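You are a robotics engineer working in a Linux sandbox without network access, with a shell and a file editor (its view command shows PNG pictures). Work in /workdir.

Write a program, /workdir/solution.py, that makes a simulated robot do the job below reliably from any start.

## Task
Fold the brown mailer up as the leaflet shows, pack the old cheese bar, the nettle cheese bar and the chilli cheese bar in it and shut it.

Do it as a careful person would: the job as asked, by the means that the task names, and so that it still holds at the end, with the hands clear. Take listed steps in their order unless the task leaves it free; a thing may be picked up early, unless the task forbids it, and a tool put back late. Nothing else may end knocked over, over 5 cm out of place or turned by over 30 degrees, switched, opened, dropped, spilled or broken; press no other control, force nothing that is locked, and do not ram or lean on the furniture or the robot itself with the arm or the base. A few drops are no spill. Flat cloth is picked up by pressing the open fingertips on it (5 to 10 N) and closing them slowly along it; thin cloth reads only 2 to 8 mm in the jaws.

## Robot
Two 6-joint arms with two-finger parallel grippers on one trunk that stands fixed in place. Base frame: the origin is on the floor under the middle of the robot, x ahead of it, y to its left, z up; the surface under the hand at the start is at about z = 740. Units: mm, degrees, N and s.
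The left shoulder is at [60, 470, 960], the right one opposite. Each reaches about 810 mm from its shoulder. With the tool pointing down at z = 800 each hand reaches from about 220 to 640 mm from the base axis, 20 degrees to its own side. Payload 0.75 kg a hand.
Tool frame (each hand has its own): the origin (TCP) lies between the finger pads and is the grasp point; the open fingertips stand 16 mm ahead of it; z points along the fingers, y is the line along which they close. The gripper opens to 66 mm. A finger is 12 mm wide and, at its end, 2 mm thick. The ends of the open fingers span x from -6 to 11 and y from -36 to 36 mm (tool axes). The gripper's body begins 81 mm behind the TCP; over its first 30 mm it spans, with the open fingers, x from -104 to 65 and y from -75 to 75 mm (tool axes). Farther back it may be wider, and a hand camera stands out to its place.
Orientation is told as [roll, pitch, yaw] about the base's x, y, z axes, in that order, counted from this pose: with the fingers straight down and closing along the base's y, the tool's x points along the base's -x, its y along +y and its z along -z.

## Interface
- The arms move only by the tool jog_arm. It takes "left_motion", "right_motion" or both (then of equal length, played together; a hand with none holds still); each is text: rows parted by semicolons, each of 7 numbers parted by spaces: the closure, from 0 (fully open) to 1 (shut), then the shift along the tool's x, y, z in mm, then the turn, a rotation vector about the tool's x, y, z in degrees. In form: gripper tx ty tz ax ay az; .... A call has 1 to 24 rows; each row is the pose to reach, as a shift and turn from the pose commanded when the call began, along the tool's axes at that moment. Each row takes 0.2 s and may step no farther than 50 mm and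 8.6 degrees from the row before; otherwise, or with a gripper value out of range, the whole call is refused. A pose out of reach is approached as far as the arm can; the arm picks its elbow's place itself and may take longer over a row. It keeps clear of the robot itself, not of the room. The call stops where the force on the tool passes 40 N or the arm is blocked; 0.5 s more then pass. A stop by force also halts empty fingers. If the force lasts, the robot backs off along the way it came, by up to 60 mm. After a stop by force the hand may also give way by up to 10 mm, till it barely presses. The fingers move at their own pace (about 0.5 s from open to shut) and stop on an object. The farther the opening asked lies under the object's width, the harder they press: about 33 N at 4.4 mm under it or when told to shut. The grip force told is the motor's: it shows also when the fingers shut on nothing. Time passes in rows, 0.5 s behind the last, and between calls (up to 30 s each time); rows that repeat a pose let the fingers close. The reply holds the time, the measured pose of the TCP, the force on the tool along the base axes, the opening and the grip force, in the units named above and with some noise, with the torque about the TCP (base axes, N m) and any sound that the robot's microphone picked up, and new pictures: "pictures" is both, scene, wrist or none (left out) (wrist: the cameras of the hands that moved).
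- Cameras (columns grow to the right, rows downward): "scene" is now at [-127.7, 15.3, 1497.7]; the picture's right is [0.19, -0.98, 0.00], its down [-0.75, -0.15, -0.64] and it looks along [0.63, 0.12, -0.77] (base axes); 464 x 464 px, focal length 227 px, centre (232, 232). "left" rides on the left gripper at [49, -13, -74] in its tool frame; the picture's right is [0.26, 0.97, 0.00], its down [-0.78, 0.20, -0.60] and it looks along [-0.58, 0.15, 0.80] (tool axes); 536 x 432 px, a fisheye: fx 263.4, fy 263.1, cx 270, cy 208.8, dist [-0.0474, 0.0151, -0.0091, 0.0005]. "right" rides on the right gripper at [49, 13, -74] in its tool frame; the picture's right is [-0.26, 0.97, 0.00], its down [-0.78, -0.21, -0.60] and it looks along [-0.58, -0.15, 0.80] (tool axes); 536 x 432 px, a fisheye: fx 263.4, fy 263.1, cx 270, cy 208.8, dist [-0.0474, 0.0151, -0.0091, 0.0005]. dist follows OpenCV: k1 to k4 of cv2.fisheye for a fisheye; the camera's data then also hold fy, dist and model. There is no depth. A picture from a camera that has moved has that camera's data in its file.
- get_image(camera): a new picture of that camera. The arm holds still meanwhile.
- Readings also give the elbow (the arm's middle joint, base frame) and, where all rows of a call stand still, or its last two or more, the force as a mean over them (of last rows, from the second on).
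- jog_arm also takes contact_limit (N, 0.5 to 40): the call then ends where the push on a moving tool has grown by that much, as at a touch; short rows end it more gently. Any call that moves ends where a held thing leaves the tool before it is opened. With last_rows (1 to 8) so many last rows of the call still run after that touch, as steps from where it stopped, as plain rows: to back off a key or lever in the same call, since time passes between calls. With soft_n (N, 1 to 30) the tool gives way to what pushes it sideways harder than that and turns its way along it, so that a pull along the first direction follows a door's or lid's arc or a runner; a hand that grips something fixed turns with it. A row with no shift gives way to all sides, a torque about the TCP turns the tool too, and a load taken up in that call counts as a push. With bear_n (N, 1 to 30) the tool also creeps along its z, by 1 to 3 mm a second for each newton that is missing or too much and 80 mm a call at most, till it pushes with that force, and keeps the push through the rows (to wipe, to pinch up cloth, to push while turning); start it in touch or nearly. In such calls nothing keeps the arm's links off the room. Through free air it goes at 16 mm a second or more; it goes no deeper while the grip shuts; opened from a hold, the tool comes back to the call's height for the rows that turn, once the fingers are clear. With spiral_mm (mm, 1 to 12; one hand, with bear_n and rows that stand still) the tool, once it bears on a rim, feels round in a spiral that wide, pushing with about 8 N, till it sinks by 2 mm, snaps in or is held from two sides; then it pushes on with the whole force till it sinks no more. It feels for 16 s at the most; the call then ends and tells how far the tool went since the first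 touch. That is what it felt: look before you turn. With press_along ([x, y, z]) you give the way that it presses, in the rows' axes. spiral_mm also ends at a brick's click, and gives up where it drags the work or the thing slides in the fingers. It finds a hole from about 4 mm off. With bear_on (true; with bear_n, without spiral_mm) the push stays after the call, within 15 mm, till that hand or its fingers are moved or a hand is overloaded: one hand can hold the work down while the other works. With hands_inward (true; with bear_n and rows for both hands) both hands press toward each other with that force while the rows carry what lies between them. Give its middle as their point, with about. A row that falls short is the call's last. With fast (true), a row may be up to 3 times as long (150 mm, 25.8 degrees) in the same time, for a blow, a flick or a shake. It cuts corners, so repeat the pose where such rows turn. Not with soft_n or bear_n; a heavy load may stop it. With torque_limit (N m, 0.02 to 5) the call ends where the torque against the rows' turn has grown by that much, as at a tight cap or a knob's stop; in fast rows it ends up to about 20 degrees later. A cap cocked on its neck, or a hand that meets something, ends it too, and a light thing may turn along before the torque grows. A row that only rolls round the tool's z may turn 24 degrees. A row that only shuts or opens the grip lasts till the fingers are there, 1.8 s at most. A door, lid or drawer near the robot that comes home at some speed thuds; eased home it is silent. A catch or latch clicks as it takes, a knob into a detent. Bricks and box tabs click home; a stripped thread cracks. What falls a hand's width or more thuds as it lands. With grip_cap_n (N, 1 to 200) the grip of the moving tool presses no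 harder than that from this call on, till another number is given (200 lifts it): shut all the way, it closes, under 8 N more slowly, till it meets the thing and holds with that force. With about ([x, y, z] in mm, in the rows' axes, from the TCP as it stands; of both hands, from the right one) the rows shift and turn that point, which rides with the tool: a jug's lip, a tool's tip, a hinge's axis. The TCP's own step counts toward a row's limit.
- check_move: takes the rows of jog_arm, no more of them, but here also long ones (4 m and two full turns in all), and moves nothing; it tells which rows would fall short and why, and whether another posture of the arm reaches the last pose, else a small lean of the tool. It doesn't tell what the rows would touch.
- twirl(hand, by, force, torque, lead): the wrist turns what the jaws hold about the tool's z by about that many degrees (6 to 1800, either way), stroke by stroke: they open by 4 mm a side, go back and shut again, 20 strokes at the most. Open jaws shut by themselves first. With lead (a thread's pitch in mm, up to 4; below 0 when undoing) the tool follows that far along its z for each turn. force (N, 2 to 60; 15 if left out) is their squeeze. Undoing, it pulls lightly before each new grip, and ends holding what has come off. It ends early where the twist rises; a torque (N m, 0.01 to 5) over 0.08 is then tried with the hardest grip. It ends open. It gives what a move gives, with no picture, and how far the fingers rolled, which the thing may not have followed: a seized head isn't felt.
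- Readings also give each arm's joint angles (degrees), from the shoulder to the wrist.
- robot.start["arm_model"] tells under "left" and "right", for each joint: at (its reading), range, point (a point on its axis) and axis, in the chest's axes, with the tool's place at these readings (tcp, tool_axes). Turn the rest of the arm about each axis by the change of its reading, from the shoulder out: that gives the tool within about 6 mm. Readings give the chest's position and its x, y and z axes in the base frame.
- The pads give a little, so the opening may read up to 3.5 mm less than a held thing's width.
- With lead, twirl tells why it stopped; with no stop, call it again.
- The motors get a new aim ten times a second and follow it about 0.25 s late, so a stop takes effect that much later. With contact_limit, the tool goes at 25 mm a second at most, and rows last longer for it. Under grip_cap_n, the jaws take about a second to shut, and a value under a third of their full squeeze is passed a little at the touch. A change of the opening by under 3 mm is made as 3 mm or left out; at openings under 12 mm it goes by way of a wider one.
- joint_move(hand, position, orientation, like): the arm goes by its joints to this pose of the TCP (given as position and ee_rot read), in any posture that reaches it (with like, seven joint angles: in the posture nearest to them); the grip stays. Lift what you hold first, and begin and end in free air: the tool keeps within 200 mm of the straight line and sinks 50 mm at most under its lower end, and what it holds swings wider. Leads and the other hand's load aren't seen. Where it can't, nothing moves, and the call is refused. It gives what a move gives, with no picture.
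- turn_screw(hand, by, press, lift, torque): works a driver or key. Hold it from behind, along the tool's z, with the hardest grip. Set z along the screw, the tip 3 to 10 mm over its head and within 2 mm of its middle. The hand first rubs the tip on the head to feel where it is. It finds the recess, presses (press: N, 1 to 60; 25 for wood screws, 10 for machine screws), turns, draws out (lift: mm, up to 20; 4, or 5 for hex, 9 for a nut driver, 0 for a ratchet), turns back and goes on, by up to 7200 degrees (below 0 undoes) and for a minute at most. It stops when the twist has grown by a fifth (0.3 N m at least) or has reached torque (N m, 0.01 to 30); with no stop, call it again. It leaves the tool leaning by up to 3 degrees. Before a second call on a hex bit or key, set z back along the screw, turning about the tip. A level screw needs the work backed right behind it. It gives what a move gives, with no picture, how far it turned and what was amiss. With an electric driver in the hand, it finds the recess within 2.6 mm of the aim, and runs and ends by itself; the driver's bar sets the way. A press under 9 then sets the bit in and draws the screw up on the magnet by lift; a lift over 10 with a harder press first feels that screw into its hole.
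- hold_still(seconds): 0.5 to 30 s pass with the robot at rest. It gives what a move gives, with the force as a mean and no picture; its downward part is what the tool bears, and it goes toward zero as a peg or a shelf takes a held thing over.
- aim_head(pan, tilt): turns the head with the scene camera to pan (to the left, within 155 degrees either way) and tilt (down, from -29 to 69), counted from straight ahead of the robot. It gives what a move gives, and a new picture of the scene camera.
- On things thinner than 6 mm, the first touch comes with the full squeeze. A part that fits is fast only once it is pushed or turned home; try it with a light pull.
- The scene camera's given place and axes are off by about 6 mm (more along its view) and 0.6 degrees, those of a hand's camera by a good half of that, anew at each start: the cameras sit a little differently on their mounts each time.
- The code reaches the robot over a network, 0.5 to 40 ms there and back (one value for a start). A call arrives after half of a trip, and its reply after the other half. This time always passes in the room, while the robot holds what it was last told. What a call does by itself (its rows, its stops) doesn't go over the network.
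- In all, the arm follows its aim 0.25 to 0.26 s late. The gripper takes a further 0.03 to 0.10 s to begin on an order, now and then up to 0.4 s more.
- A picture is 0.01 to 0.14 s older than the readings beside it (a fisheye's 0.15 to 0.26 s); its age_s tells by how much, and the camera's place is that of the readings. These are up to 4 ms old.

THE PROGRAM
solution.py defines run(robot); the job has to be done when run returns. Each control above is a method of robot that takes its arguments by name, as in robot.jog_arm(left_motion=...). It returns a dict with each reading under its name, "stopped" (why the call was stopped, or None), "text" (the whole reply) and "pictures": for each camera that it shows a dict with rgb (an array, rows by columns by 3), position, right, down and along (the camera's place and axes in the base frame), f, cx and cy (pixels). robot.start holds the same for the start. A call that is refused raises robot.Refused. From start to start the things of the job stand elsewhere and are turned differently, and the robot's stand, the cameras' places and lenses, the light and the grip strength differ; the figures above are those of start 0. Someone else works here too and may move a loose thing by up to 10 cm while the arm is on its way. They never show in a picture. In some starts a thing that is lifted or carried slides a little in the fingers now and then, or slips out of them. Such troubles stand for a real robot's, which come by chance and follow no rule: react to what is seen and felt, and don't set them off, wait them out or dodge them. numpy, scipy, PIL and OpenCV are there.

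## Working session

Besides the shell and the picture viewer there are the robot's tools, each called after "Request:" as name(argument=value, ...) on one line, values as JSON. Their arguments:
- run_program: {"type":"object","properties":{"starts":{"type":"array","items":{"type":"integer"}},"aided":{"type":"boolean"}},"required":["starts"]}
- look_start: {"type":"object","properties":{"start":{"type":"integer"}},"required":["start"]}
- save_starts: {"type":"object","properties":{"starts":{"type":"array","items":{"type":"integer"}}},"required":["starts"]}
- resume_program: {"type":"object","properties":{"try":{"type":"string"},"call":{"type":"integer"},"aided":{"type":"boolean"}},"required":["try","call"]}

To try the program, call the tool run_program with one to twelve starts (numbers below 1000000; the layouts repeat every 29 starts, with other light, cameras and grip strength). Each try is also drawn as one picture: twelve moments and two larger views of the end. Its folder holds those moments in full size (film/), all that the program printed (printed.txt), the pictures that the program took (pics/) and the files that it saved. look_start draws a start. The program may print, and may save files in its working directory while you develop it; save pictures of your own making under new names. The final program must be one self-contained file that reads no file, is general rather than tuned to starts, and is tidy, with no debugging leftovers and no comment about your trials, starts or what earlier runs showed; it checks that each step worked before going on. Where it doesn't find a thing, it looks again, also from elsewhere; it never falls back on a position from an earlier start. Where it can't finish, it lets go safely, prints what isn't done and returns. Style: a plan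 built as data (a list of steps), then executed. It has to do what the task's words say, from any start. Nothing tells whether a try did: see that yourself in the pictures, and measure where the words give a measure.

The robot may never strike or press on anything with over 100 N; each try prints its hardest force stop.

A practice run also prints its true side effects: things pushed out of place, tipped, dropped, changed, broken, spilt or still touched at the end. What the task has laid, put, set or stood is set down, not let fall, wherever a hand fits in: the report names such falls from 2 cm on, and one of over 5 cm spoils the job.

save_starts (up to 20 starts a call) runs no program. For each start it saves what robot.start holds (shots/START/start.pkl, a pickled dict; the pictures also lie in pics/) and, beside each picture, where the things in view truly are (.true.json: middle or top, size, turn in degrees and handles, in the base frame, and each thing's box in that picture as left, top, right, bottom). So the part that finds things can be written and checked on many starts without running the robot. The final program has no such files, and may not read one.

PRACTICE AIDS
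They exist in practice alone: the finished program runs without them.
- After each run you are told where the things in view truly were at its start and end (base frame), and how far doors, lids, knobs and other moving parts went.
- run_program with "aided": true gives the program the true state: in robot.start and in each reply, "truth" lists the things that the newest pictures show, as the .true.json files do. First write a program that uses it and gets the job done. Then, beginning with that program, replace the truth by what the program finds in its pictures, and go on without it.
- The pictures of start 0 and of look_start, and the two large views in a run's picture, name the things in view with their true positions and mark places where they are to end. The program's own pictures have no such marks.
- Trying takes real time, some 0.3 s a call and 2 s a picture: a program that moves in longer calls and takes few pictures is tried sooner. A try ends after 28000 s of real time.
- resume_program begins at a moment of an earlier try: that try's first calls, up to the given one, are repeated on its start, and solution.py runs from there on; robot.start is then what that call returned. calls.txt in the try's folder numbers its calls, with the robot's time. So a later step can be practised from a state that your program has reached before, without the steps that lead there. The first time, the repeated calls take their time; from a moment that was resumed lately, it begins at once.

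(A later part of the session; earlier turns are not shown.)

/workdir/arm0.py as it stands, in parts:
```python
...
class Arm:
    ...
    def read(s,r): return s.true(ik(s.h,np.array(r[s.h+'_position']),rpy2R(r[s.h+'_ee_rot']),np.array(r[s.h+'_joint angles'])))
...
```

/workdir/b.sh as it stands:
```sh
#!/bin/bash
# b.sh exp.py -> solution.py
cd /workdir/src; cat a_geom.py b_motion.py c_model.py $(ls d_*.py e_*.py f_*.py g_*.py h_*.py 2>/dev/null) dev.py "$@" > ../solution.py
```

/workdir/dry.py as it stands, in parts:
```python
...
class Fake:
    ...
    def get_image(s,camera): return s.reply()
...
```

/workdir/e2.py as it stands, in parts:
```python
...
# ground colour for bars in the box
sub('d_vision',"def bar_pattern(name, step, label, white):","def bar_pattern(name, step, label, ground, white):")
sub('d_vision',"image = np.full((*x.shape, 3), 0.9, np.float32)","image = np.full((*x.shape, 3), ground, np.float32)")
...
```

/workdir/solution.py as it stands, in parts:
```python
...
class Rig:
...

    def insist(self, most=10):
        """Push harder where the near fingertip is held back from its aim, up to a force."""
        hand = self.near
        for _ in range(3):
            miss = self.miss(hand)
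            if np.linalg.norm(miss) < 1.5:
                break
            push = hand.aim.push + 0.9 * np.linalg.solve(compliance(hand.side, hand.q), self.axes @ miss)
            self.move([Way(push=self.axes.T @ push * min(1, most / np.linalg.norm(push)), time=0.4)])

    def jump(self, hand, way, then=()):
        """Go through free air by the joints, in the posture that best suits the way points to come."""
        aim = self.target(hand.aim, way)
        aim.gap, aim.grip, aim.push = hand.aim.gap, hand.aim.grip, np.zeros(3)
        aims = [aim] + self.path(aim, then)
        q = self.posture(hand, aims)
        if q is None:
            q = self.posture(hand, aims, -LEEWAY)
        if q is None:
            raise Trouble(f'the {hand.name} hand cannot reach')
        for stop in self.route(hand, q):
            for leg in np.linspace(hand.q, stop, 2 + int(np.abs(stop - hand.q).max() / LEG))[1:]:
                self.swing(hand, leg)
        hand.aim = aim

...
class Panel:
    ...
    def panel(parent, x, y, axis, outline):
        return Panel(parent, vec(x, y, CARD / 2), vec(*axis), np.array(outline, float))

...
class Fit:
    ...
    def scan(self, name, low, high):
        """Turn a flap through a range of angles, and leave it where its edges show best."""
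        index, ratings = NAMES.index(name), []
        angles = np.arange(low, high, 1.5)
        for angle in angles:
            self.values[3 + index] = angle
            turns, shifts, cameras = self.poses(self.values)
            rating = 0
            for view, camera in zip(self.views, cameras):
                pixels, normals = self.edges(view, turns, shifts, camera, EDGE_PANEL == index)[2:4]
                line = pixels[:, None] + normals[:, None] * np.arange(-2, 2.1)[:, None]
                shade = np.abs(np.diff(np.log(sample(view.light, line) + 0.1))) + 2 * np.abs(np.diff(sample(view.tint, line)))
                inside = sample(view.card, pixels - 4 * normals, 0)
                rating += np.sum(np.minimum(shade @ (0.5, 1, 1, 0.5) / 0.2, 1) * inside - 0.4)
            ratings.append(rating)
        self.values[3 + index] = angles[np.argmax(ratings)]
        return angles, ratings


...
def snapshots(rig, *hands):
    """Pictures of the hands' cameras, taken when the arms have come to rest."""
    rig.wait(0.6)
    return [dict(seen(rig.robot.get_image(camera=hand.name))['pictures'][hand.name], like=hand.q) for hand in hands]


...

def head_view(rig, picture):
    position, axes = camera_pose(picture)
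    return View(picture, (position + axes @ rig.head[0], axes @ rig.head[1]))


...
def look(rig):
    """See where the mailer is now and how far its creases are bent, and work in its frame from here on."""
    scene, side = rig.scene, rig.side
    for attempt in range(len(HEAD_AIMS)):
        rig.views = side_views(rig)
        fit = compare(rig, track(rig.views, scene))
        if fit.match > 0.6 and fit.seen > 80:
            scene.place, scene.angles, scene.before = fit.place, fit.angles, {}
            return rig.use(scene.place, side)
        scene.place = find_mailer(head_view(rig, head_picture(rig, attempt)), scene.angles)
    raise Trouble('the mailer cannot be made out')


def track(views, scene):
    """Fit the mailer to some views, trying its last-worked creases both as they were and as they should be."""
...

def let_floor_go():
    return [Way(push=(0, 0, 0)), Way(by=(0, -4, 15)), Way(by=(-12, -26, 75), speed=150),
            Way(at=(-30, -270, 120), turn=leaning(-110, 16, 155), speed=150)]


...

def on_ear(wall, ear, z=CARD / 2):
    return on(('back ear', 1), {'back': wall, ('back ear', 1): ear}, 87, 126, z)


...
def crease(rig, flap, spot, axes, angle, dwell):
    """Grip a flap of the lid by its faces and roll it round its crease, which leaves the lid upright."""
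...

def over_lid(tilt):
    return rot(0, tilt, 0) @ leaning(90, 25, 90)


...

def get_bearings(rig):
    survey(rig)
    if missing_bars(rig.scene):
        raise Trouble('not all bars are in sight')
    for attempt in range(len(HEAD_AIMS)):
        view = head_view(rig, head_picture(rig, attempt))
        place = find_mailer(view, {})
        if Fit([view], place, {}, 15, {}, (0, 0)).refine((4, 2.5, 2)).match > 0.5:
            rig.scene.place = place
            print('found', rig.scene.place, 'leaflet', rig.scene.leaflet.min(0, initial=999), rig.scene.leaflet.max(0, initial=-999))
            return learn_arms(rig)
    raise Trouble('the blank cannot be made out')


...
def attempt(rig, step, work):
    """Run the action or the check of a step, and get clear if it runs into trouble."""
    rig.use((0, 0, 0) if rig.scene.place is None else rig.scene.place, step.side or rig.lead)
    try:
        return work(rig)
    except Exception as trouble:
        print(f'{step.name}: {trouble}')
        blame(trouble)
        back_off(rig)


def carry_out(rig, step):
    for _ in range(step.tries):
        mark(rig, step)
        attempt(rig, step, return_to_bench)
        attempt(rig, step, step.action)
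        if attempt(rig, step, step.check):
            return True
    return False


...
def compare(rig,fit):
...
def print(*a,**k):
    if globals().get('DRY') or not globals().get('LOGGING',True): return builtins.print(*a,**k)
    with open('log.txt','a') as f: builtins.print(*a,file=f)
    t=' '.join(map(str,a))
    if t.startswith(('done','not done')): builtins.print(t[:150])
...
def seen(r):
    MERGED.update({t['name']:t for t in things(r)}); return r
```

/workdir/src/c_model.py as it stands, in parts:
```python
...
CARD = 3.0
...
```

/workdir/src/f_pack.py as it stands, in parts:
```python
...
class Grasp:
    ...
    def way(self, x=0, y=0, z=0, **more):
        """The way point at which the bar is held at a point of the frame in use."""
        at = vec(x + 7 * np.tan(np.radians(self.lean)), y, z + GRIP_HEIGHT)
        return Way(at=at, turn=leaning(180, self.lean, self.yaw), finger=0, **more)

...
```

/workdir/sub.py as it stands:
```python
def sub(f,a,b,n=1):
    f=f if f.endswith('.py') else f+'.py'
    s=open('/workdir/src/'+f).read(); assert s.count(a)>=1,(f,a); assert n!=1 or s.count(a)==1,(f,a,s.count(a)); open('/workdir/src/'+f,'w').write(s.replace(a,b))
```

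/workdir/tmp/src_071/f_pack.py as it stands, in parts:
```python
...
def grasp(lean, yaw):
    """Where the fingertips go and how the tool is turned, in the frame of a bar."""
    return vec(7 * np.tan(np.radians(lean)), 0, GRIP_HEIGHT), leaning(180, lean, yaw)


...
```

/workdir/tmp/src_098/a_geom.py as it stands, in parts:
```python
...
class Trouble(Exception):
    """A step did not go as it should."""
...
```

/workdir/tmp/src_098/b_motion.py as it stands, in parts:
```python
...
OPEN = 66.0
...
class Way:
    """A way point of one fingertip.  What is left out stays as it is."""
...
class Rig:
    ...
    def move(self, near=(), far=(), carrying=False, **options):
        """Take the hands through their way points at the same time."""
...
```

```bash
cd /workdir; cat > src/x1.py <<'E'
_set_down=set_down; DROPS=[1]
def set_down(rig, grasp, x, y, z, gap):
    if z==CARD and DROPS:
        DROPS.pop(); rig.move([grasp.way(x, y*0.6, 80), Way(gap=OPEN,time=0.4), Way(time=1)], grip_cap_n=200); raise Trouble('test drop')
    return _set_down(rig, grasp, x, y, z, gap)
E
python3 res.py 098_start67 11 2 "pack the old cheese bar" x1.py; cat src/a_geom.py; sed -n '1,/^class Rig/p' src/b_motion.py; sed -n 1,59p src/c_model.py; sed -n '169,$p' src/e_fold.py
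```

```text
098_start67 pack the old cheese bar call 605
"""Fold a flat mailer blank into a box, pack three cheese bars in it and shut it.

Units are mm, degrees, N and s.  The mailer's frame has its origin on the table under the middle of
the floor panel, X toward the lid and Y to the left.  Steps are written for the left hand ("near")
working on the left side with the right hand ("far") helping, and are mirrored for the other side.
"""
import itertools
import re
from dataclasses import dataclass, field, replace
from functools import partial

import cv2
import numpy as np
from scipy.ndimage import map_coordinates
from scipy.optimize import least_squares
from scipy.spatial import cKDTree
from scipy.spatial.transform import Rotation


class Trouble(Exception):
    """A step did not go as it should."""


# ---------------------------------------------------------------- geometry

def vec(*values):
    return np.array(values, float)


def unit(v):
    return np.asarray(v, float) / np.linalg.norm(v)


def cos(angle):
    return np.cos(np.radians(angle))


def sin(angle):
    return np.sin(np.radians(angle))


def wrap(angle, period=360):
    return (angle + period / 2) % period - period / 2


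def rot(x, y, z):
    """The matrix of a rotation vector."""
    return cv2.Rodrigues(np.radians(vec(x, y, z)))[0]


def rotvec(matrix):
    return Rotation.from_matrix(matrix).as_rotvec(degrees=True)


def halfway(a, b):
    """The pose midway between two poses."""
    return (a[0] + b[0]) / 2, a[1] @ rot(*rotvec(a[1].T @ b[1]) / 2)


def aimed(z, x):
    """Tool axes with the fingers along z and the tool's x as near to x as it can be."""
    z = unit(z)
    x = unit(x - z * np.dot(x, z))
    return np.column_stack([x, np.cross(z, x), z])


DOWN = np.diag([-1.0, 1.0, -1.0])


def leaning(toward, by, yaw=0):
    """Tool axes: pointing down and yawed, then with the wrist leant toward an azimuth."""
    return rot(-by * sin(toward), by * cos(toward), 0) @ rot(0, 0, yaw) @ DOWN


# ---------------------------------------------------------------- arm kinematics

SHOULDER = {1: vec(60, 470, 960), -1: vec(60, -470, 960)}
UPPER_ARM, FOREARM, HAND, ELBOW_BEND = 305.85, 300.0, 199.7, 11.227
JOINT_LOW = vec(-175, -104, -175, 2, -175, -105, -175)
JOINT_HIGH = vec(175, 70, 175, 178, 175, 126, 175)
JOINT_STIFFNESS = vec(70, 255, np.inf, 235, 85, 88, 12)     # N m per radian
JOINT_PLAY = vec(0.14, 0.63, 0, 0.45, 0.3, 0.3, 0.2)        # how far friction holds a joint back


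def chain(side, q):
    """The TCP, the tool's axes, and each joint's axis and a point on it."""
    turret = rot(0, 0, -side * q[0])
    elbow = SHOULDER[side] + UPPER_ARM * (turret @ rot(0, q[1] + ELBOW_BEND, 0))[:, 2]
    forearm = turret @ rot(0, q[1] + q[3], 0)
    wrist = elbow + FOREARM * forearm[:, 2]
    rolled = forearm @ rot(0, 0, -side * q[4])
    tool = rolled @ rot(0, q[5], 0) @ rot(0, 0, -side * q[6])
    axes = np.array([-side * turret[:, 2], turret[:, 1], np.zeros(3), turret[:, 1],
                     -side * forearm[:, 2], rolled[:, 1], -side * tool[:, 2]])
    points = np.array([SHOULDER[side]] * 3 + [elbow] + [wrist] * 3)
    return wrist + HAND * tool[:, 2], tool, axes, points


def postures(side, tcp, tool):
    """Both sets of joint angles for a pose (wrist bent either way); none if it is out of reach."""
    span = tcp - HAND * tool[:, 2] - SHOULDER[side]
    length = np.linalg.norm(span)
    if length > UPPER_ARM + FOREARM - 0.5:
        return []
    turret = np.degrees(np.arctan2(span[1], span[0]))
    elbow = np.degrees(np.arccos((length ** 2 - UPPER_ARM ** 2 - FOREARM ** 2) / (2 * UPPER_ARM * FOREARM)))
    lift = np.degrees(np.arctan2(np.hypot(*span[:2]), span[2])
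                      - np.arccos((UPPER_ARM ** 2 + length ** 2 - FOREARM ** 2) / (2 * UPPER_ARM * length)))
    forearm = rot(0, 0, turret) @ rot(0, lift + elbow, 0)
    a, b, c = Rotation.from_matrix(forearm.T @ tool).as_euler('ZYZ', degrees=True)
    arm = [-side * turret, lift - ELBOW_BEND, 0, elbow + ELBOW_BEND]
    return [vec(*arm, -side * a, b, -side * c), vec(*arm, wrap(180 - side * a), -b, wrap(180 - side * c))]


def nearest(options, q):
    return min(options, key=lambda option: np.abs(wrap(option - q)).sum())


def room(q):
    """How far the joints stay from their limits."""
    return np.minimum(q - JOINT_LOW, JOINT_HIGH - q).min()


def limited(q):
    return np.clip(q, JOINT_LOW + 3, JOINT_HIGH - 3)


def deflection(side, q, tip, push):
    """How far the joints give under the arm's weight and while the fingertip pushes with a force."""
    tcp, tool, axes, points = chain(side, q)
    drop = np.cross(axes, tcp - points)[:, 2] / 1000
    weight = vec(0, 0.15, 0, 0.35, 0, 0, 0) - vec(0, 1.9, 0, 0, 3.5, 1.3, 0) * drop
    torque = np.cross(axes, tcp + tool @ tip - points) @ push / 1000
    return weight - np.degrees(torque / JOINT_STIFFNESS)


def compliance(side, q):
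    """How far the fingertips give for each newton along each axis."""
    tcp, tool, axes, points = chain(side, q)
    levers = np.cross(axes, tcp + 16 * tool[:, 2] - points)
    return levers.T @ (levers / JOINT_STIFFNESS[:, None]) / 1000


# ---------------------------------------------------------------- moving the hands

TABLE = 740.0
OPEN = 66.0
ROW_TIME = 0.2
SAFE_READING = 31.0         # of force; the robot stops at 40 N
LEG = 45.0                  # a longer move by the joints may stray from the straight way
LEEWAY = 8.0                # by how much a way may ask for more than a joint's limit
ASIDE = (12, -22, 0, 135)   # shoulder and elbow angles at which the wrist has room to turn over
MOUNT = {side: (vec(48.6, -side * 12.9, -73.9), rot(0, 0, side * 165.2) @ rot(0, 36.64, 0) @ rot(0, 0, -90)) for side in (1, -1)}

# An arm's errors: shift and turn of its shoulder, offsets of its six joints, shift and tilt of its tool.
USUAL_ERRORS = vec(0, 0, 2.5, 0, 0.5, 0, 0, 0, 0, 0, 0, 0, -0.85, 0.25, -0.4, 0, 0)
ERROR_DOUBTS = vec(3, 3, 3, 0.7, 0.7, 0.7, 1, 1, 1, 3, 3, 5, 0.7, 0.7, 0.7, 0.3, 0.3)


def fingertip(finger, gap):
    """The end of the finger on the tool's +y or -y side (0: between them), in tool axes."""
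    return vec(4.5, finger * gap / 2, 16)


BODY = np.array([((-25, -75, -100), (25, 75, -81)), ((-45, -35, -140), (35, 35, -81)), ((-28, -28, -230), (28, 28, -140)),
                 ((-110, -21, -135), (-45, 21, -92)), ((25, -28, -105), (65, 28, -70))], float)
FINGER = np.array([((-4, 0, 3), (12, 8, 16)), ((-11, 0, -14), (15, 16, 3)), ((-23, 0, -81), (22, 27, -14))], float)
LOAD = np.array([((-45, -23, -14), (55, 23, 38))], float)


def clearance(tcp, tool, gap, points, loaded=False):
    """How far a hand stays from some points, and its body from the table."""
    finger = FINGER + (0, gap / 2, 0)
    twin = np.sort(finger * (1, -1, 1), axis=1)
    boxes = np.concatenate([BODY, finger, twin] + [LOAD] * loaded)
    local = (points - tcp) @ tool
    local = local[np.abs(local - (0, 0, -90)).max(1) < 190, None]
    apart = np.linalg.norm(np.maximum(np.maximum(boxes[:, 0] - local, local - boxes[:, 1]), 0), axis=2).min(initial=50)
    return min(apart, tcp[2] - TABLE + (BODY * tool[2]).min(1).sum(1).min())


def outline_points(tcp, tool):
    """Points on a hand, for the other one to keep away from."""
    grid = np.stack(np.meshgrid(*[np.linspace(0, 1, 4)] * 3), -1).reshape(-1, 3)
    boxes = np.concatenate([BODY, [((-15, -50, -81), (15, 50, 16))]])
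    return tcp + (boxes[:, None, 0] + grid * (boxes[:, None, 1] - boxes[:, None, 0])).reshape(-1, 3) @ tool.T


@dataclass
class Way:
    """A way point of one fingertip.  What is left out stays as it is."""
    at: object = None       # where the fingertip goes
    by: object = None       # or how far it shifts
    turn: object = None     # the tool's axes
    finger: object = None   # which fingertip is meant
    gap: object = None      # the opening of the fingers
    grip: object = None     # the opening asked for, where a held thing keeps them from it
    push: object = None     # the force that the fingertip is to exert
    place: object = None    # the frame's place, where the mailer is being slid along
    speed: float = 80.0
    time: float = ROW_TIME


@dataclass
class Aim:
    """What a hand is trying to do, in base axes."""
    tcp: np.ndarray
    tool: np.ndarray
    finger: int = 0
    gap: float = OPEN
    grip: float = OPEN
    push: np.ndarray = field(default_factory=lambda: np.zeros(3))

    @property
    def tip(self):
        return self.tcp + self.tool @ fingertip(self.finger, self.gap)


class Hand:
    """One arm, with what is known of its errors."""

    def __init__(self, name, reply):
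        self.name = name
        self.side = 1 if name == 'left' else -1
        self.errors, self.mount = USUAL_ERRORS, MOUNT[self.side]
        self.drop = 2.0         # its fingertips are taken to be this much lower than its camera tells
        self.load = None        # the grasp by which it holds a bar
        self.settle(reply)

    def pose_with(self, q, errors):
        """The tool's pose at these joint readings, for an arm with these errors."""
        tcp, tool = chain(self.side, q + np.insert(errors[6:12], 2, 0))[:2]
        base, shoulder = rot(*errors[3:6]), SHOULDER[self.side]
        return shoulder + errors[:3] + base @ (tcp + tool @ errors[12:15] - shoulder), base @ tool @ rot(*errors[15:17], 0)

    def true_pose(self, q):
        """Where the tool really is at these joint readings."""
        tcp, tool = self.pose_with(q, self.errors)
        return tcp - (0, 0, self.drop), tool

    def camera(self, q, errors=None):
        """Where the hand's camera really is at these joint readings."""
        tcp, tool = self.pose_with(q, self.errors if errors is None else errors)
        return tcp + tool @ self.mount[0], tool @ self.mount[1]

    def readings_in(self, picture):
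        """The joint readings at which a picture was taken."""
        position, axes = camera_pose(picture)
        tool = axes @ MOUNT[self.side][1].T
        return nearest(postures(self.side, position - tool @ MOUNT[self.side][0], tool), picture.get('like', self.q))

    def readings_for(self, tcp, tool):
        """The joint readings at which the tool really has this pose."""
        e = self.errors
        base, shoulder = rot(*e[3:6]), SHOULDER[self.side]
        tool = base.T @ tool @ rot(*e[15:17], 0).T
        tcp = shoulder + base.T @ (tcp + (0, 0, self.drop) - e[:3] - shoulder) - tool @ e[12:15]
        return [wrap(q - np.insert(e[6:12], 2, 0)) for q in postures(self.side, tcp, tool)]

    def joints(self, reply):
        """The joint readings of a reply, made exact with the finer reading of the pose."""
        rough = vec(*reply[self.name + '_joint angles'])
        tool = Rotation.from_euler('xyz', reply[self.name + '_ee_rot'], degrees=True).as_matrix() @ DOWN
        exact = nearest(postures(self.side, vec(*reply[self.name + '_position']), tool) or [rough], rough)
        return exact if np.abs(exact - rough).max() < 1 else rough

    def settle(self, reply):
        """Take the measured pose as the commanded one, as the robot does after a stop."""
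        self.q = self.joints(reply)
        self.slack = np.zeros(7)
        self.command = chain(self.side, self.q)[:2]
        gap = float(np.clip(reply[self.name + '_opening'], 0, OPEN))
        self.aim = Aim(*self.true_pose(self.q), gap=gap, grip=0 if self.load else gap)

    def follow(self, aim):
        """The pose to command next so that the soft arm ends up where it is aimed."""
        tool = aim.tool
        for _ in range(3):      # near a joint's limit the tool's turn gives way, not the fingertip's place
            options = self.readings_for(aim.tip - tool @ fingertip(aim.finger, aim.gap), tool)
            if not options:
                raise Trouble(f'the {self.name} hand cannot reach')
            q = self.q + wrap(nearest(options, self.q) - self.q)
            if not -LEEWAY - 3 < room(q) < 2.5:
                break
            tool = self.true_pose(limited(q))[1]
        if room(q) < 0 or np.abs(q - self.q).max() > 120:
            raise Trouble(f'the {self.name} arm would meet a joint limit')
        self.slack = np.clip(self.slack + (q - self.q) / 0.1, -1, 1)
        self.q, self.aim = q, aim
        give = deflection(self.side, q, fingertip(aim.finger, aim.gap), aim.push)
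        return chain(self.side, q - give + JOINT_PLAY * self.slack)[:2]

    def spell(self, rows):
        """The text of a motion through these openings and poses, the last of which is then the commanded one."""
        tcp, tool = self.command
        self.command = rows[-1][1:]
        numbers = [(1 - grip / OPEN, *tool.T @ (p - tcp), *rotvec(tool.T @ r)) for grip, p, r in rows]
        return ';'.join(' '.join(f'{x:.3f}' for x in row) for row in numbers)


class Rig:
# ---------------------------------------------------------------- the mailer

CARD = 3.0
WALL_X, LID_X, TUCK_X = 59.0, 118.2, 232.7
EAR_Y, OUTER_Y, TOP_Y, INNER_Y, WING_Y = 100.0, 103.3, 162.3, 169.1, 92.0


@dataclass
class Panel:
    parent: object
    hinge: np.ndarray       # a point of the crease in the flat blank
    axis: np.ndarray        # folding up turns the panel about this
    outline: np.ndarray     # corners in the flat blank


def build_panels():
    """The panels of the blank by name; those of one side are named (part, side)."""
    def panel(parent, x, y, axis, outline):
        return Panel(parent, vec(x, y, CARD / 2), vec(*axis), np.array(outline, float))

    def both_halves(half):
        return half + [(x, -y) for x, y in reversed(half)]

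    ear = [(62.5, 100), (117, 100), (115, 130), (101, 156), (67, 156), (63, 152)]
    wing = [(122, 92), (227.4, 92), (209.5, 142), (170, 142), (160, 137), (150, 131), (141, 124), (133, 116.5),
            (127, 108.5), (123.5, 101)]
    foot = [(54.5, 227.6), (43, 227.6), (41, 230.5), (23, 230.5), (21, 227.6)]
    tuck = [(TUCK_X, 87.5), (266, 87.5), (273.5, 86), (280, 82), (284, 75.5), (285.5, 68)]
    panels = {
        'floor': panel(None, 0, 0, (0, 0, 0), both_halves([(-WALL_X, OUTER_Y), (WALL_X, OUTER_Y)])),
        'front': panel('floor', -WALL_X, 0, (0, 1, 0), both_halves([(-WALL_X, EAR_Y), (-119, EAR_Y), (-119, 12), (-109, 4)])),
        'back': panel('floor', WALL_X, 0, (0, -1, 0), both_halves([(WALL_X, EAR_Y), (LID_X, EAR_Y)])),
        'lid': panel('back', LID_X, 0, (0, -1, 0), both_halves([(LID_X, WING_Y), (TUCK_X, WING_Y)])),
        'tuck': panel('lid', TUCK_X, 0, (0, -1, 0), both_halves(tuck)),
    }
    for side in (1, -1):
        for name, parent, y, outline in (
                ('front ear', 'front', EAR_Y, [(-x, y) for x, y in ear]),
                ('back ear', 'back', EAR_Y, ear),
                ('wing', 'lid', WING_Y, wing),
                ('outer', 'floor', OUTER_Y, [(-61, OUTER_Y), (61, OUTER_Y), (61, TOP_Y), (-61, TOP_Y)]),
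                ('top', ('outer', side), TOP_Y, [(-58, TOP_Y), (58, TOP_Y), (58, INNER_Y), (-58, INNER_Y)]),
                ('inner', ('top', side), INNER_Y, [(-58, INNER_Y), (58, INNER_Y)] + foot + [(-x, y) for x, y in reversed(foot)])):
            panels[name, side] = panel(parent, 0, side * y, (side, 0, 0), [(x, side * y) for x, y in outline])
    return panels


PANELS = build_panels()


def folded(angles):
    """For each panel the rotation and shift that take it from the flat blank to its folded place."""
    poses = {None: (np.eye(3), np.zeros(3))}
    for name, panel in PANELS.items():
        turn, shift = poses[panel.parent]
        bend = rot(*panel.axis * angles.get(name, 0))
        poses[name] = (turn @ bend, shift + turn @ (panel.hinge - bend @ panel.hinge))
    return poses

EAR_POKES = {'back': ((98, 114), (48, 51), (91, 120), (26, 26), (43, 43)),
             'front': ((86, 70), (33, 31), (76, 76), (28, 28), (39, 39))}


def fold_ear(rig, wall, over):
    """Push an ear round with the shut fingers."""
    def poke(angle, force=0, off=3):
        toward, lean, yaw, out, along = (np.interp(angle, (30, 150), pair) for pair in EAR_POKES[wall])
        angles = {**rig.angles, ear: angle}
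        spot = on(ear, angles, (WALL_X + out) * (1 if wall == 'back' else -1), EAR_Y + along, -off)
        return Way(at=spot, turn=leaning(toward, lean, yaw), finger=0, gap=0, speed=60, push=force * folded(angles)[ear][0][:, 2])

    ear = wall + ' ear', 1
    start = poke(min(rig.angles[ear], 70), off=30)
    sweep = [poke(angle, angle / 70) for angle in np.linspace(0, over, 9) if angle > min(rig.angles[ear], 70) - 10]
    ready(rig, rig.near, start.turn, sweep, x=start.at[0])
    rig.expect({ear: 86})
    rig.move([Way(at=start.at + (0, 40, 30), gap=0, speed=150), start] + sweep)
    say(rig, 'over')
    rig.wait(8)
    rig.move([poke(angle) for angle in (130, 110, 90, 72)] + [Way(by=(0, 80, 75), speed=120)])
    say(rig, 'off')


def fold_ears(rig):
    """Fold the near ears in; the flank of the holding finger keeps the front wall from tipping inward."""
    hold_floor(rig, x=-26)
    for wall, over in (('back', 146), ('front', 142)):
        if rig.angles[wall + ' ear', 1] < 72:
            fold_ear(rig, wall, over)
    rig.move(far=let_floor_go())


def stand_walls(rig):
    """Push the front and back walls upright from outside, since folding the ears leaves them leaning."""
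    front = [Way(at=(-92, 135, 75), finger=0, gap=0, speed=150), Way(at=(-92, 78, 47), speed=120), Way(at=(-70, 78, 47), speed=50),
             Way(time=0.6), Way(at=(-82, 78, 47), speed=20), Way(at=(-90, 140, 85), speed=150)]
    back = [Way(at=(-20, 190, 100), speed=150), Way(at=(115, 170, 90), turn=leaning(85, 50, 90), speed=150),
            Way(at=(115, 114, 80), speed=120), Way(at=(57, 114, 84), speed=50), Way(time=0.6), Way(at=(85, 114, 82), speed=25),
            Way(at=(85, 190, 110), speed=150)]
    ready(rig, rig.near, leaning(85, 46, 90), front + back)
    hold_floor(rig)
    rig.expect({'front': 85, 'back': 85})
    rig.move(front)
    say(rig, 'front')
    rig.move(back)
    say(rig, 'back')
    rig.move(far=let_floor_go())


SIDE_X = -25        # where along a side wall the fingers work
ASTRIDE = leaning(90, -3) @ rot(0, -17, 0)


def side_angles(outer, top, inner):
    return {('outer', 1): outer, ('top', 1): top, ('inner', 1): inner}


def straddle(lean, y, z, press, clear=-0.5, drag=-1.5):
    """The way point with one fingertip on the inner wall and the other one behind the outer wall."""
    skew, back = np.interp(lean, (0, 12, 22, 32, 50), (0, 15, 24, 24, 6)), np.interp(lean, (0, 12, 22, 32), (17, 21, 16, 0))
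    turn = leaning(90, lean) @ rot(0, 0, -skew) @ rot(0, -back, 0)
    gap = (OUTER_Y + CARD / 2 + clear + 5 * abs(turn[1, 0]) - y) / turn[1, 1]
    return Way(at=(SIDE_X, y, z), turn=turn, finger=-1, gap=gap, push=(0, drag, -press), speed=40, time=0.6)


def curl_side(rig, then):
    """Hook the shut fingers under the flat side flap and sweep it up till its inner wall leans over the ears."""
    def hook(angles, lean, yaw, overlap, force, gap=0):
        slope = max(sum(angles), 100 - lean)
        edge = on(('inner', 1), side_angles(*angles), np.interp(yaw, (0, 90), (SIDE_X, -12)), 227.6, 0)
        return Way(at=edge - overlap * vec(0, cos(slope), sin(slope)) + (2 + yaw / 30) * vec(0, cos(lean), -sin(lean)),
                   turn=leaning(90, lean, yaw), finger=-1, gap=gap, push=(0, -force, 0), speed=50)

    pinch_up(rig, ('inner', 1), (-8, INNER_Y), 90, 180, 58.5, 30, back=5)
    start = hook((0, 0, 13), 40, 90, 5, 0)
    curl = [Way(at=(*start.at[:2] - (0, 2), 5.3), speed=25),
            hook((5, 3, 20), 40, 90, 16, 3), hook((12, 11, 30), 40, 90, 19, 3), hook((28, 10, 27), 42, 90, 22, 2),
            hook((48, 9, 26), 46, 60, 26, 2), hook((68, 8, 24), 50, 20, 36, 2), hook((84, 7, 24), 52, 0, 48, 2, 30),
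            straddle(52, 96, 73, 2, 4)]
    rig.jump(rig.near, Way(at=start.at + (0, 40, 70), turn=start.turn, finger=0), curl + then)
    hold_floor(rig, [Way(at=start.at + (0, 14, 20), gap=0), Way(at=(*start.at[:2] + (0, 10), 5.3), speed=40)])
    return curl


def lift_side(rig, then):
    """Stand up the outer wall of a side that has been rolled before and has sprung back."""
    def behind(outer, off):
        spot = on(('outer', 1), {('outer', 1): outer}, SIDE_X, OUTER_Y + np.interp(outer, (50, 86), (36, 48)), -off)
        return Way(at=spot, turn=then[0].turn, finger=1, gap=OPEN, speed=40)

    outer = min(rig.angles['outer', 1], 86)
    lift = [behind(angle, 0) for angle in np.linspace(outer, 86, 4)]
    start = behind(outer, 12)
    rig.jump(rig.near, Way(at=start.at + (0, 50, 40), turn=start.turn, finger=1), lift + then)
    hold_floor(rig, [Way(gap=OPEN, time=0.6), start])
    return lift


def roll_side(rig):
    """Stand a side's outer wall up, and roll its inner wall over the ears and down."""
    bend = [straddle(52, 90, 69, 6, 4), straddle(52, 94, 66, 6, 4, 1),        # easing the outer wall back lets the ears follow it
            straddle(52, 91, 60, 8, 3, 0), straddle(52, 88, 52, 8, 2, 0)]
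    down = [straddle(40, 78, 42, 4), straddle(25, 74, 30, 3), straddle(10, 72, 20, 2), straddle(-3, 73, 19, 1)]
    if not side_stands(rig):
        raising = (lift_side if rig.angles['outer', 1] > 35 else curl_side)(rig, bend + down)
        rig.expect(side_angles(90, 80, 100))
        rig.move(raising + bend)
        say(rig, 'bent', keep=True)
        rig.wait(3)
        rig.move(far=let_floor_go())
        rig.move(down)
    else:
        rig.jump(rig.near, Way(at=(SIDE_X - 17, 100, 90), turn=ASTRIDE, finger=0))
        rig.move([Way(gap=30, time=0.6), Way(at=(SIDE_X, 100.3, 21))])
    rig.sounds.clear()
    sink_tabs(rig)
    look(rig)
    if side_stands(rig):
        press_ridge(rig)


def sink_tabs(rig):
    """With the fingers astride a rolled wall: squeeze its tabs over their slots and let them in."""
    rig.move([Way(at=(SIDE_X, 100.3, 21), turn=ASTRIDE, finger=0, gap=9, grip=0, push=(0, 0, 0), time=1.4), Way()], grip_cap_n=200)
    foot(rig, 'shut')
    if not 5 < rig.opening(rig.near) < 14:
        raise Trouble('the fingers do not hold a rolled wall')
    rig.move([Way(time=0.6), Way(at=(SIDE_X + 2, 100.3, 12), push=(0, 0, -3), time=1.2), Way(time=0.6)], grip_cap_n=3)
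    foot(rig, 'light')
    rig.move([Way(gap=30, push=(0, 0, 0), time=0.6), Way(time=0.4), Way(by=(-17, 0, 85)), Way(by=(0, 100, 30), speed=150)], grip_cap_n=200)
    foot(rig, 'open')
    rig.expect(side_angles(90, 80, 100))


def press_ridge(rig):
    """Press a rolled wall down with the shut fingers till its tabs click home."""
    ridge = vec(-24, 97, 63)
    rig.jump(rig.near, Way(at=ridge + (0, 30, 55), turn=leaning(90, 4, 90), finger=0), [Way(at=ridge)])
    rig.move([Way(gap=0, time=0.8), Way(at=ridge + (0, 0, 12)), Way(at=ridge, speed=25)])
    rig.press(rig.near, 25)
    say(rig, 'ridge', keep=True)
    rig.move([Way(time=0.4), Way(push=(0, 0, 0), time=0.5), Way(by=(0, 0, 25)), Way(by=(0, 120, 40), speed=150)])
    foot(rig, 'pressed')
    if any('click' in sound for sound in rig.sounds):
        rig.fix({('top', 1): 87, ('inner', 1): 92, ('front ear', 1): 90, ('back ear', 1): 90})


def side_stands(rig):
    return abs(rig.angles['outer', 1] - 90) < 9


def side_holds(rig):
    """Whether the tabs have clicked and the side wall stands by itself."""
    look(rig)
    holds = rig.flap(('inner', 1)) in rig.scene.fixed and side_stands(rig)
    if holds:
        rig.fix({('outer', 1): 89.5, 'front': 89, 'back': 89.5})
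    return holds
```

Request:
resume_program(try="runs/098_start67", call=605, aided=true)

```text
start 67: the program ran to its end; ended at 1062 s after 122 calls; force stops 0; side effects: bar old was dropped, not set down; old cheese bar was let fall 6 cm into its place; picture: runs/105_start67/film.png
truly, at the start (base frame, mm): brown mailer middle [274.0, -137.0, 741.0], turned -67.0 degrees; old cheese bar middle [424.0, 118.0, 749.0], turned -15.0 degrees; brown mailer inside top [277.0, -135.0, 743.0], turned -67.0 degrees; nettle cheese bar middle [600.0, 226.0, 749.0], turned -173.0 degrees; chilli cheese bar middle [443.0, -387.0, 749.0], turned 146.0 degrees; brown mailer right inner wall middle [352.0, -319.0, 741.0], turned to 0.0 degrees (shut 90.0, open 0.0); brown mailer right wall top middle [339.0, -289.0, 741.0], turned to 0.0 degrees (shut 90.0, open 0.0); brown mailer right outer wall middle [326.0, -259.0, 741.0], turned to -0.0 degrees (shut 90.0, open 0.0); brown mailer right back ear middle [404.0, -218.0, 741.0], turned to 0.0 degrees (shut 90.0, open 0.0); brown mailer right front ear middle [243.0, -287.0, 741.0], turned to -0.0 degrees (shut 90.0, open 0.0); brown mailer right lid wing middle [481.0, -171.0, 741.0], turned to 0.0 degrees (shut 90.0, open 0.0); brown mailer left lid wing middle [391.0, 38.0, 741.0], turned to 0.0 degrees (shut 90.0, open 0.0); brown mailer left back ear middle [304.0, 14.0, 741.0], turned to 0.0 degrees (shut 90.0, open 0.0); brown mailer left wall top middle [208.0, 16.0, 741.0], turned to 0.0 degrees (shut 90.0, open 0.0); brown mailer left inner wall middle [195.0, 45.0, 741.0], turned to 0.0 degrees (shut 90.0, open 0.0); brown mailer left outer wall middle [221.0, -14.0, 741.0], turned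 to -0.0 degrees (shut 90.0, open 0.0)
truly, at the end (base frame, mm): brown mailer middle [376.0, -9.0, 741.0], turned -86.0 degrees; old cheese bar middle [390.0, -62.0, 752.0], turned 9.0 degrees; brown mailer inside top [380.0, -9.0, 743.0], turned -86.0 degrees; nettle cheese bar middle [379.0, 47.0, 752.0], turned 178.0 degrees; chilli cheese bar middle [430.0, -479.0, 749.0], turned -32.0 degrees; brown mailer right lid wing middle [443.0, -119.0, 859.0], turned to 1.4 degrees (shut 90.0, open 0.0); brown mailer left lid wing middle [428.0, 108.0, 859.0], turned to 0.1 degrees (shut 90.0, open 0.0); brown mailer right wall top middle [383.0, -109.0, 801.0], turned to 87.3 degrees (shut 90.0, open 0.0); brown mailer left wall top middle [369.0, 91.0, 800.0], turned to 92.4 degrees (shut 90.0, open 0.0); brown mailer right outer wall middle [383.0, -113.0, 771.0], turned to 89.5 degrees (shut 90.0, open 0.0); brown mailer right inner wall middle [382.0, -105.0, 772.0], turned to 92.0 degrees (shut 90.0, open 0.0); brown mailer right back ear middle [416.0, -107.0, 770.0], turned to 89.5 degrees (shut 90.0, open 0.0); brown mailer right front ear middle [349.0, -111.0, 770.0], turned to 89.5 degrees (shut 90.0, open 0.0); brown mailer left outer wall middle [368.0, 94.0, 771.0], turned to 89.5 degrees (shut 90.0, open 0.0); brown mailer left inner wall middle [369.0, 87.0, 771.0], turned to 86.9 degrees (shut 90.0, open 0.0); brown mailer left back ear middle [402.0, 93.0, 770.0], turned to 89.5 degrees (shut 90.0, open 0.0)
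truly, parts that move: brown mailer right inner wall turns from 90 (shut) to 0 (open) degrees: 0 at the start, 0 to 110.3 on the way, 92 at the end; brown mailer right wall top turns from 90 (shut) to 0 (open) degrees: 0 at the start, 0 to 93.3 on the way, 87.3 at the end; brown mailer right outer wall turns from 90 (shut) to 0 (open) degrees: -0 at the start, -0.1 to 90.3 on the way, 89.5 at the end; brown mailer right back ear turns from 90 (shut) to 0 (open) degrees: 0 at the start, -16.1 to 146.1 on the way, 89.5 at the end; brown mailer right front ear turns from 90 (shut) to 0 (open) degrees: -0 at the start, -20.5 to 148.2 on the way, 89.5 at the end; brown mailer right lid wing turns from 90 (shut) to 0 (open) degrees: 0 at the start, 0 to 2 on the way, 1.4 at the end; brown mailer left lid wing turns from 90 (shut) to 0 (open) degrees: 0 at the start, 0 to 0.1 on the way, 0.1 at the end; brown mailer left back ear turns from 90 (shut) to 0 (open) degrees: 0 at the start, -1 to 146.1 on the way, 89.5 at the end
done
```

```bash
cd /workdir; cat runs/105_start67/log.txt | cut -c1-200
```

```text
908 LOOK 382,-8,4 d0.6,1.3,-0.3 m0.92/1045 Lt=87(92) Li=92(87)
== 908 pack the old cheese bar lead -1
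   in box old 0.50 [400.9  60.9   2. ] [ -81.3 -315.8   42. ]
    old 0.67 [480.3 379.9 139. ]
    nettle 0.55 [586. 312.  -2.]
    chilli 0.69 [ 440.3 -482.8  148. ]
    old left 180 16 0.77 [477.3 379.8 139. ] [-5.   3.1 -1. ]
927 grip 2,-0,6 e2,-1,-1 F1,0,5 op46 Lbe=90 Lfe=90 Li=87 Lo=90 Lt=92 M375,-8 y4 z741 t0 Rt=87 b=89 f=89
   in hand 0.76 [-1.  -1.9] 2 [-1.2  1.6  1. ]
pack the old cheese bar: test drop
960 LOOK 382,-8,4 d0.4,1.2,-0.3 m0.91/1043 Lt=87(92) Li=92(87)
   in box old 0.71 [390.5 -34.1   6. ] [ 0.3 -6.8  1. ]
== 960 pack the old cheese bar lead -1
   in box old 0.71 [390.5 -34.1   6. ] [ 0.3 -6.8  1. ]
    old right 180 16 0.70 [387.8 -28.1   6. ] [-2.4 -0.8  1. ]
978 grip 2,0,6 e-1,1,-1 F-4,5,3 op46 Rbe=90 Rfe=90 Ri=92 Ro=90
982 down 7,34,8 e0,1,-0 F0,1,2 op46
991 off -18,200,120 e0,-0,0 F6,-5,-2 op0
1006 LOOK 382,-10,5 d-0.3,0.7,-0.2 m0.92/1042 Lt=87(92) Li=92(87)
   in box old 0.70 [395.7 -60.8   9. ] [-0.5  2.6  0. ]
== 1006 pack the nettle cheese bar lead -1
   in box nettle 0.40 [395.7 -60.8   9. ] [-193.5 -370.4   12. ]
    nettle 0.56 [586. 312.  -2.]
    chilli 0.69 [ 440.3 -482.8  148. ]
    nettle left 180 16 0.80 [585.8 312.   -4. ] [-3.5  2.3 -1. ]
1029 grip 2,-0,6 e-1,2,-1 F1,-0,4 op46
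   in hand 0.69 [ 1.9 -2.2] -1 [-1.3  0.8 -1. ]
1039 down 5,34,8 e-0,0,2 F-2,3,5 op46
1048 off -18,200,120 e1,0,-1 F4,-7,-2 op0
1062 LOOK 382,-9,5 d-0.3,1.0,-0.2 m0.93/1020 Lt=87(92) Li=92(87)
   in box nettle 0.63 [384.9  46.6  -2. ] [-0.4  1.   0. ]
done
```

```bash
cd /workdir; python3 - <<'E'
from sub import sub
import re
def cut(f,start,end):
    s=open('src/'+f+'.py').read(); i=s.index(start); j=s.index(end,i+1) if end else len(s); open('src/'+f+'.py','w').write(s[:i]+s[j:])
cut('a_geom','def compliance',None)
cut('b_motion','    def insist','    def jump')
sub('d_vision',"        return angles, ratings\n","")
sub('a_geom','''working on the left side with the right hand ("far") helping, and are mirrored for the other side.
''','''working on the left side with the right hand ("far") helping, and are mirrored for the other side.

The flat blank first serves as a target from which the arms' errors are learnt.  After every step a
model of the creased card is fitted to the hands' pictures, and a step that has not worked is repeated.
''')
sub('e_fold',"EAR_POKES = {","# The wrist's azimuth, lean and yaw and the spot on the ear, each at the start and at the end of a sweep.\nEAR_POKES = {")
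sub('e_fold','''def let_floor_go():
''','''def let_floor_go():
    """The way points on which the holding hand leaves the floor panel."""
''')
sub('e_fold','''def on_ear(wall, ear, z=CARD / 2):
''','''def on_ear(wall, ear, z=CARD / 2):
    """The spot at which the left back ear is gripped."""
''')
sub('g_close','''def over_lid(tilt):
''','''def over_lid(tilt):
    """Tool axes with one finger in front of the other, tilted about the lid's crease."""
''')
sub('f_pack','''def set_down(rig, grasp, x, y, z, gap):
''','''def set_down(rig, grasp, x, y, z, gap):
    """Lower the held bar onto a point and open the fingers to a gap."""
''')
sub('d_world','''def head_view(rig, picture):
''','''def head_view(rig, picture):
    """A picture of the head's camera, with what has been learnt of how it sits."""
''')
sub('h_plan','''def get_bearings(rig):
''','''def get_bearings(rig):
    """Find the bars and the blank, and learn the arms' errors from it."""
''')
sub('h_plan','''def carry_out(rig, step):
''','''def carry_out(rig, step):
    """Try a step till its check is passed or its tries are used up."""
''')
sub('h_plan',"    except Exception as trouble:\n","    except Exception as trouble:        # whatever has gone wrong, the hands have to end up safe\n")
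E
cat > final.py <<'E'
"""build the final self-contained solution.py from src (without the development aids)"""
import re,ast,sys
parts=[open('/workdir/src/%s.py'%f).read().strip('\n') for f in 'a_geom b_motion c_model d_vision d_world e_fold f_pack g_close h_plan'.split()]
out=[]
for line in '\n\n\n'.join(parts).split('\n'):
    if re.match(r"\s*(say|foot|keep|mark|blame)\(.*\)$",line) or re.match(r"\s*print\('(   |found|calibrated|head)",line): continue
    line=line.replace("compare(rig, track(rig.views, scene))","track(rig.views, scene)").replace("seen(rig.robot.get_image(camera=hand.name))","rig.robot.get_image(camera=hand.name)")
    out.append(line.rstrip())
s=re.sub(r'\n{4,}','\n\n\n','\n'.join(out))+'\n'
tree=ast.parse(s)
import builtins
defined={n.name for n in ast.walk(tree) if isinstance(n,(ast.FunctionDef,ast.ClassDef))}
stored={n.id for n in ast.walk(tree) if isinstance(n,ast.Name) and isinstance(n.ctx,ast.Store)}|{a.arg for n in ast.walk(tree) if isinstance(n,ast.arguments) for a in n.args+n.kwonlyargs+[x for x in (n.vararg,n.kwarg) if x]}|{(a.asname or a.name) for n in ast.walk(tree) if isinstance(n,(ast.Import,ast.ImportFrom)) for a in n.names}|{n.name for n in ast.walk(tree) if isinstance(n,ast.ExceptHandler)}
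loaded={n.id for n in ast.walk(tree) if isinstance(n,ast.Name) and isinstance(n.ctx,ast.Load)}; attrs={n.attr for n in ast.walk(tree) if isinstance(n,ast.Attribute) and isinstance(n.ctx,ast.Load)}
print('undefined',loaded-defined-stored-set(dir(builtins))); print('unused',(defined|stored)-loaded-attrs)
print('attrs never read',{n.attr for n in ast.walk(tree) if isinstance(n,ast.Attribute) and isinstance(n.ctx,ast.Store)}-attrs)
for f in ast.walk(tree):
    if isinstance(f,ast.FunctionDef):
        L={n.id for n in ast.walk(f) if isinstance(n,ast.Name) and isinstance(n.ctx,ast.Load)}
        U=({n.id for n in ast.walk(f) if isinstance(n,ast.Name) and isinstance(n.ctx,ast.Store)}|{a.arg for a in f.args.args})-L-{'_','self'}
        if U: print(' unused in',f.name,U)
print(len(s.split('\n')),'lines, longest',max(map(len,s.split('\n'))),'prints',re.findall(r'print\(.*',s))
open(sys.argv[1] if len(sys.argv)>1 else '/workdir/solution.py','w').write(s)
E
python3 final.py tmp/final.py; ./b.sh; rm -rf tmp/src_105; cp -r src tmp/src_105; tail -3 solution.py
```

```text
undefined set()
unused {None, '__init__', '_', 'run'}
attrs never read set()
 unused in rise {'hand'}
2047 lines, longest 150 prints ["print(f'{step.name}: {trouble}')", "print('not done: ' + '; '.join(step.name for step in plan) if plan else 'done')"]
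MERGED={}
def seen(r):
    MERGED.update({t['name']:t for t in things(r)}); return r
```

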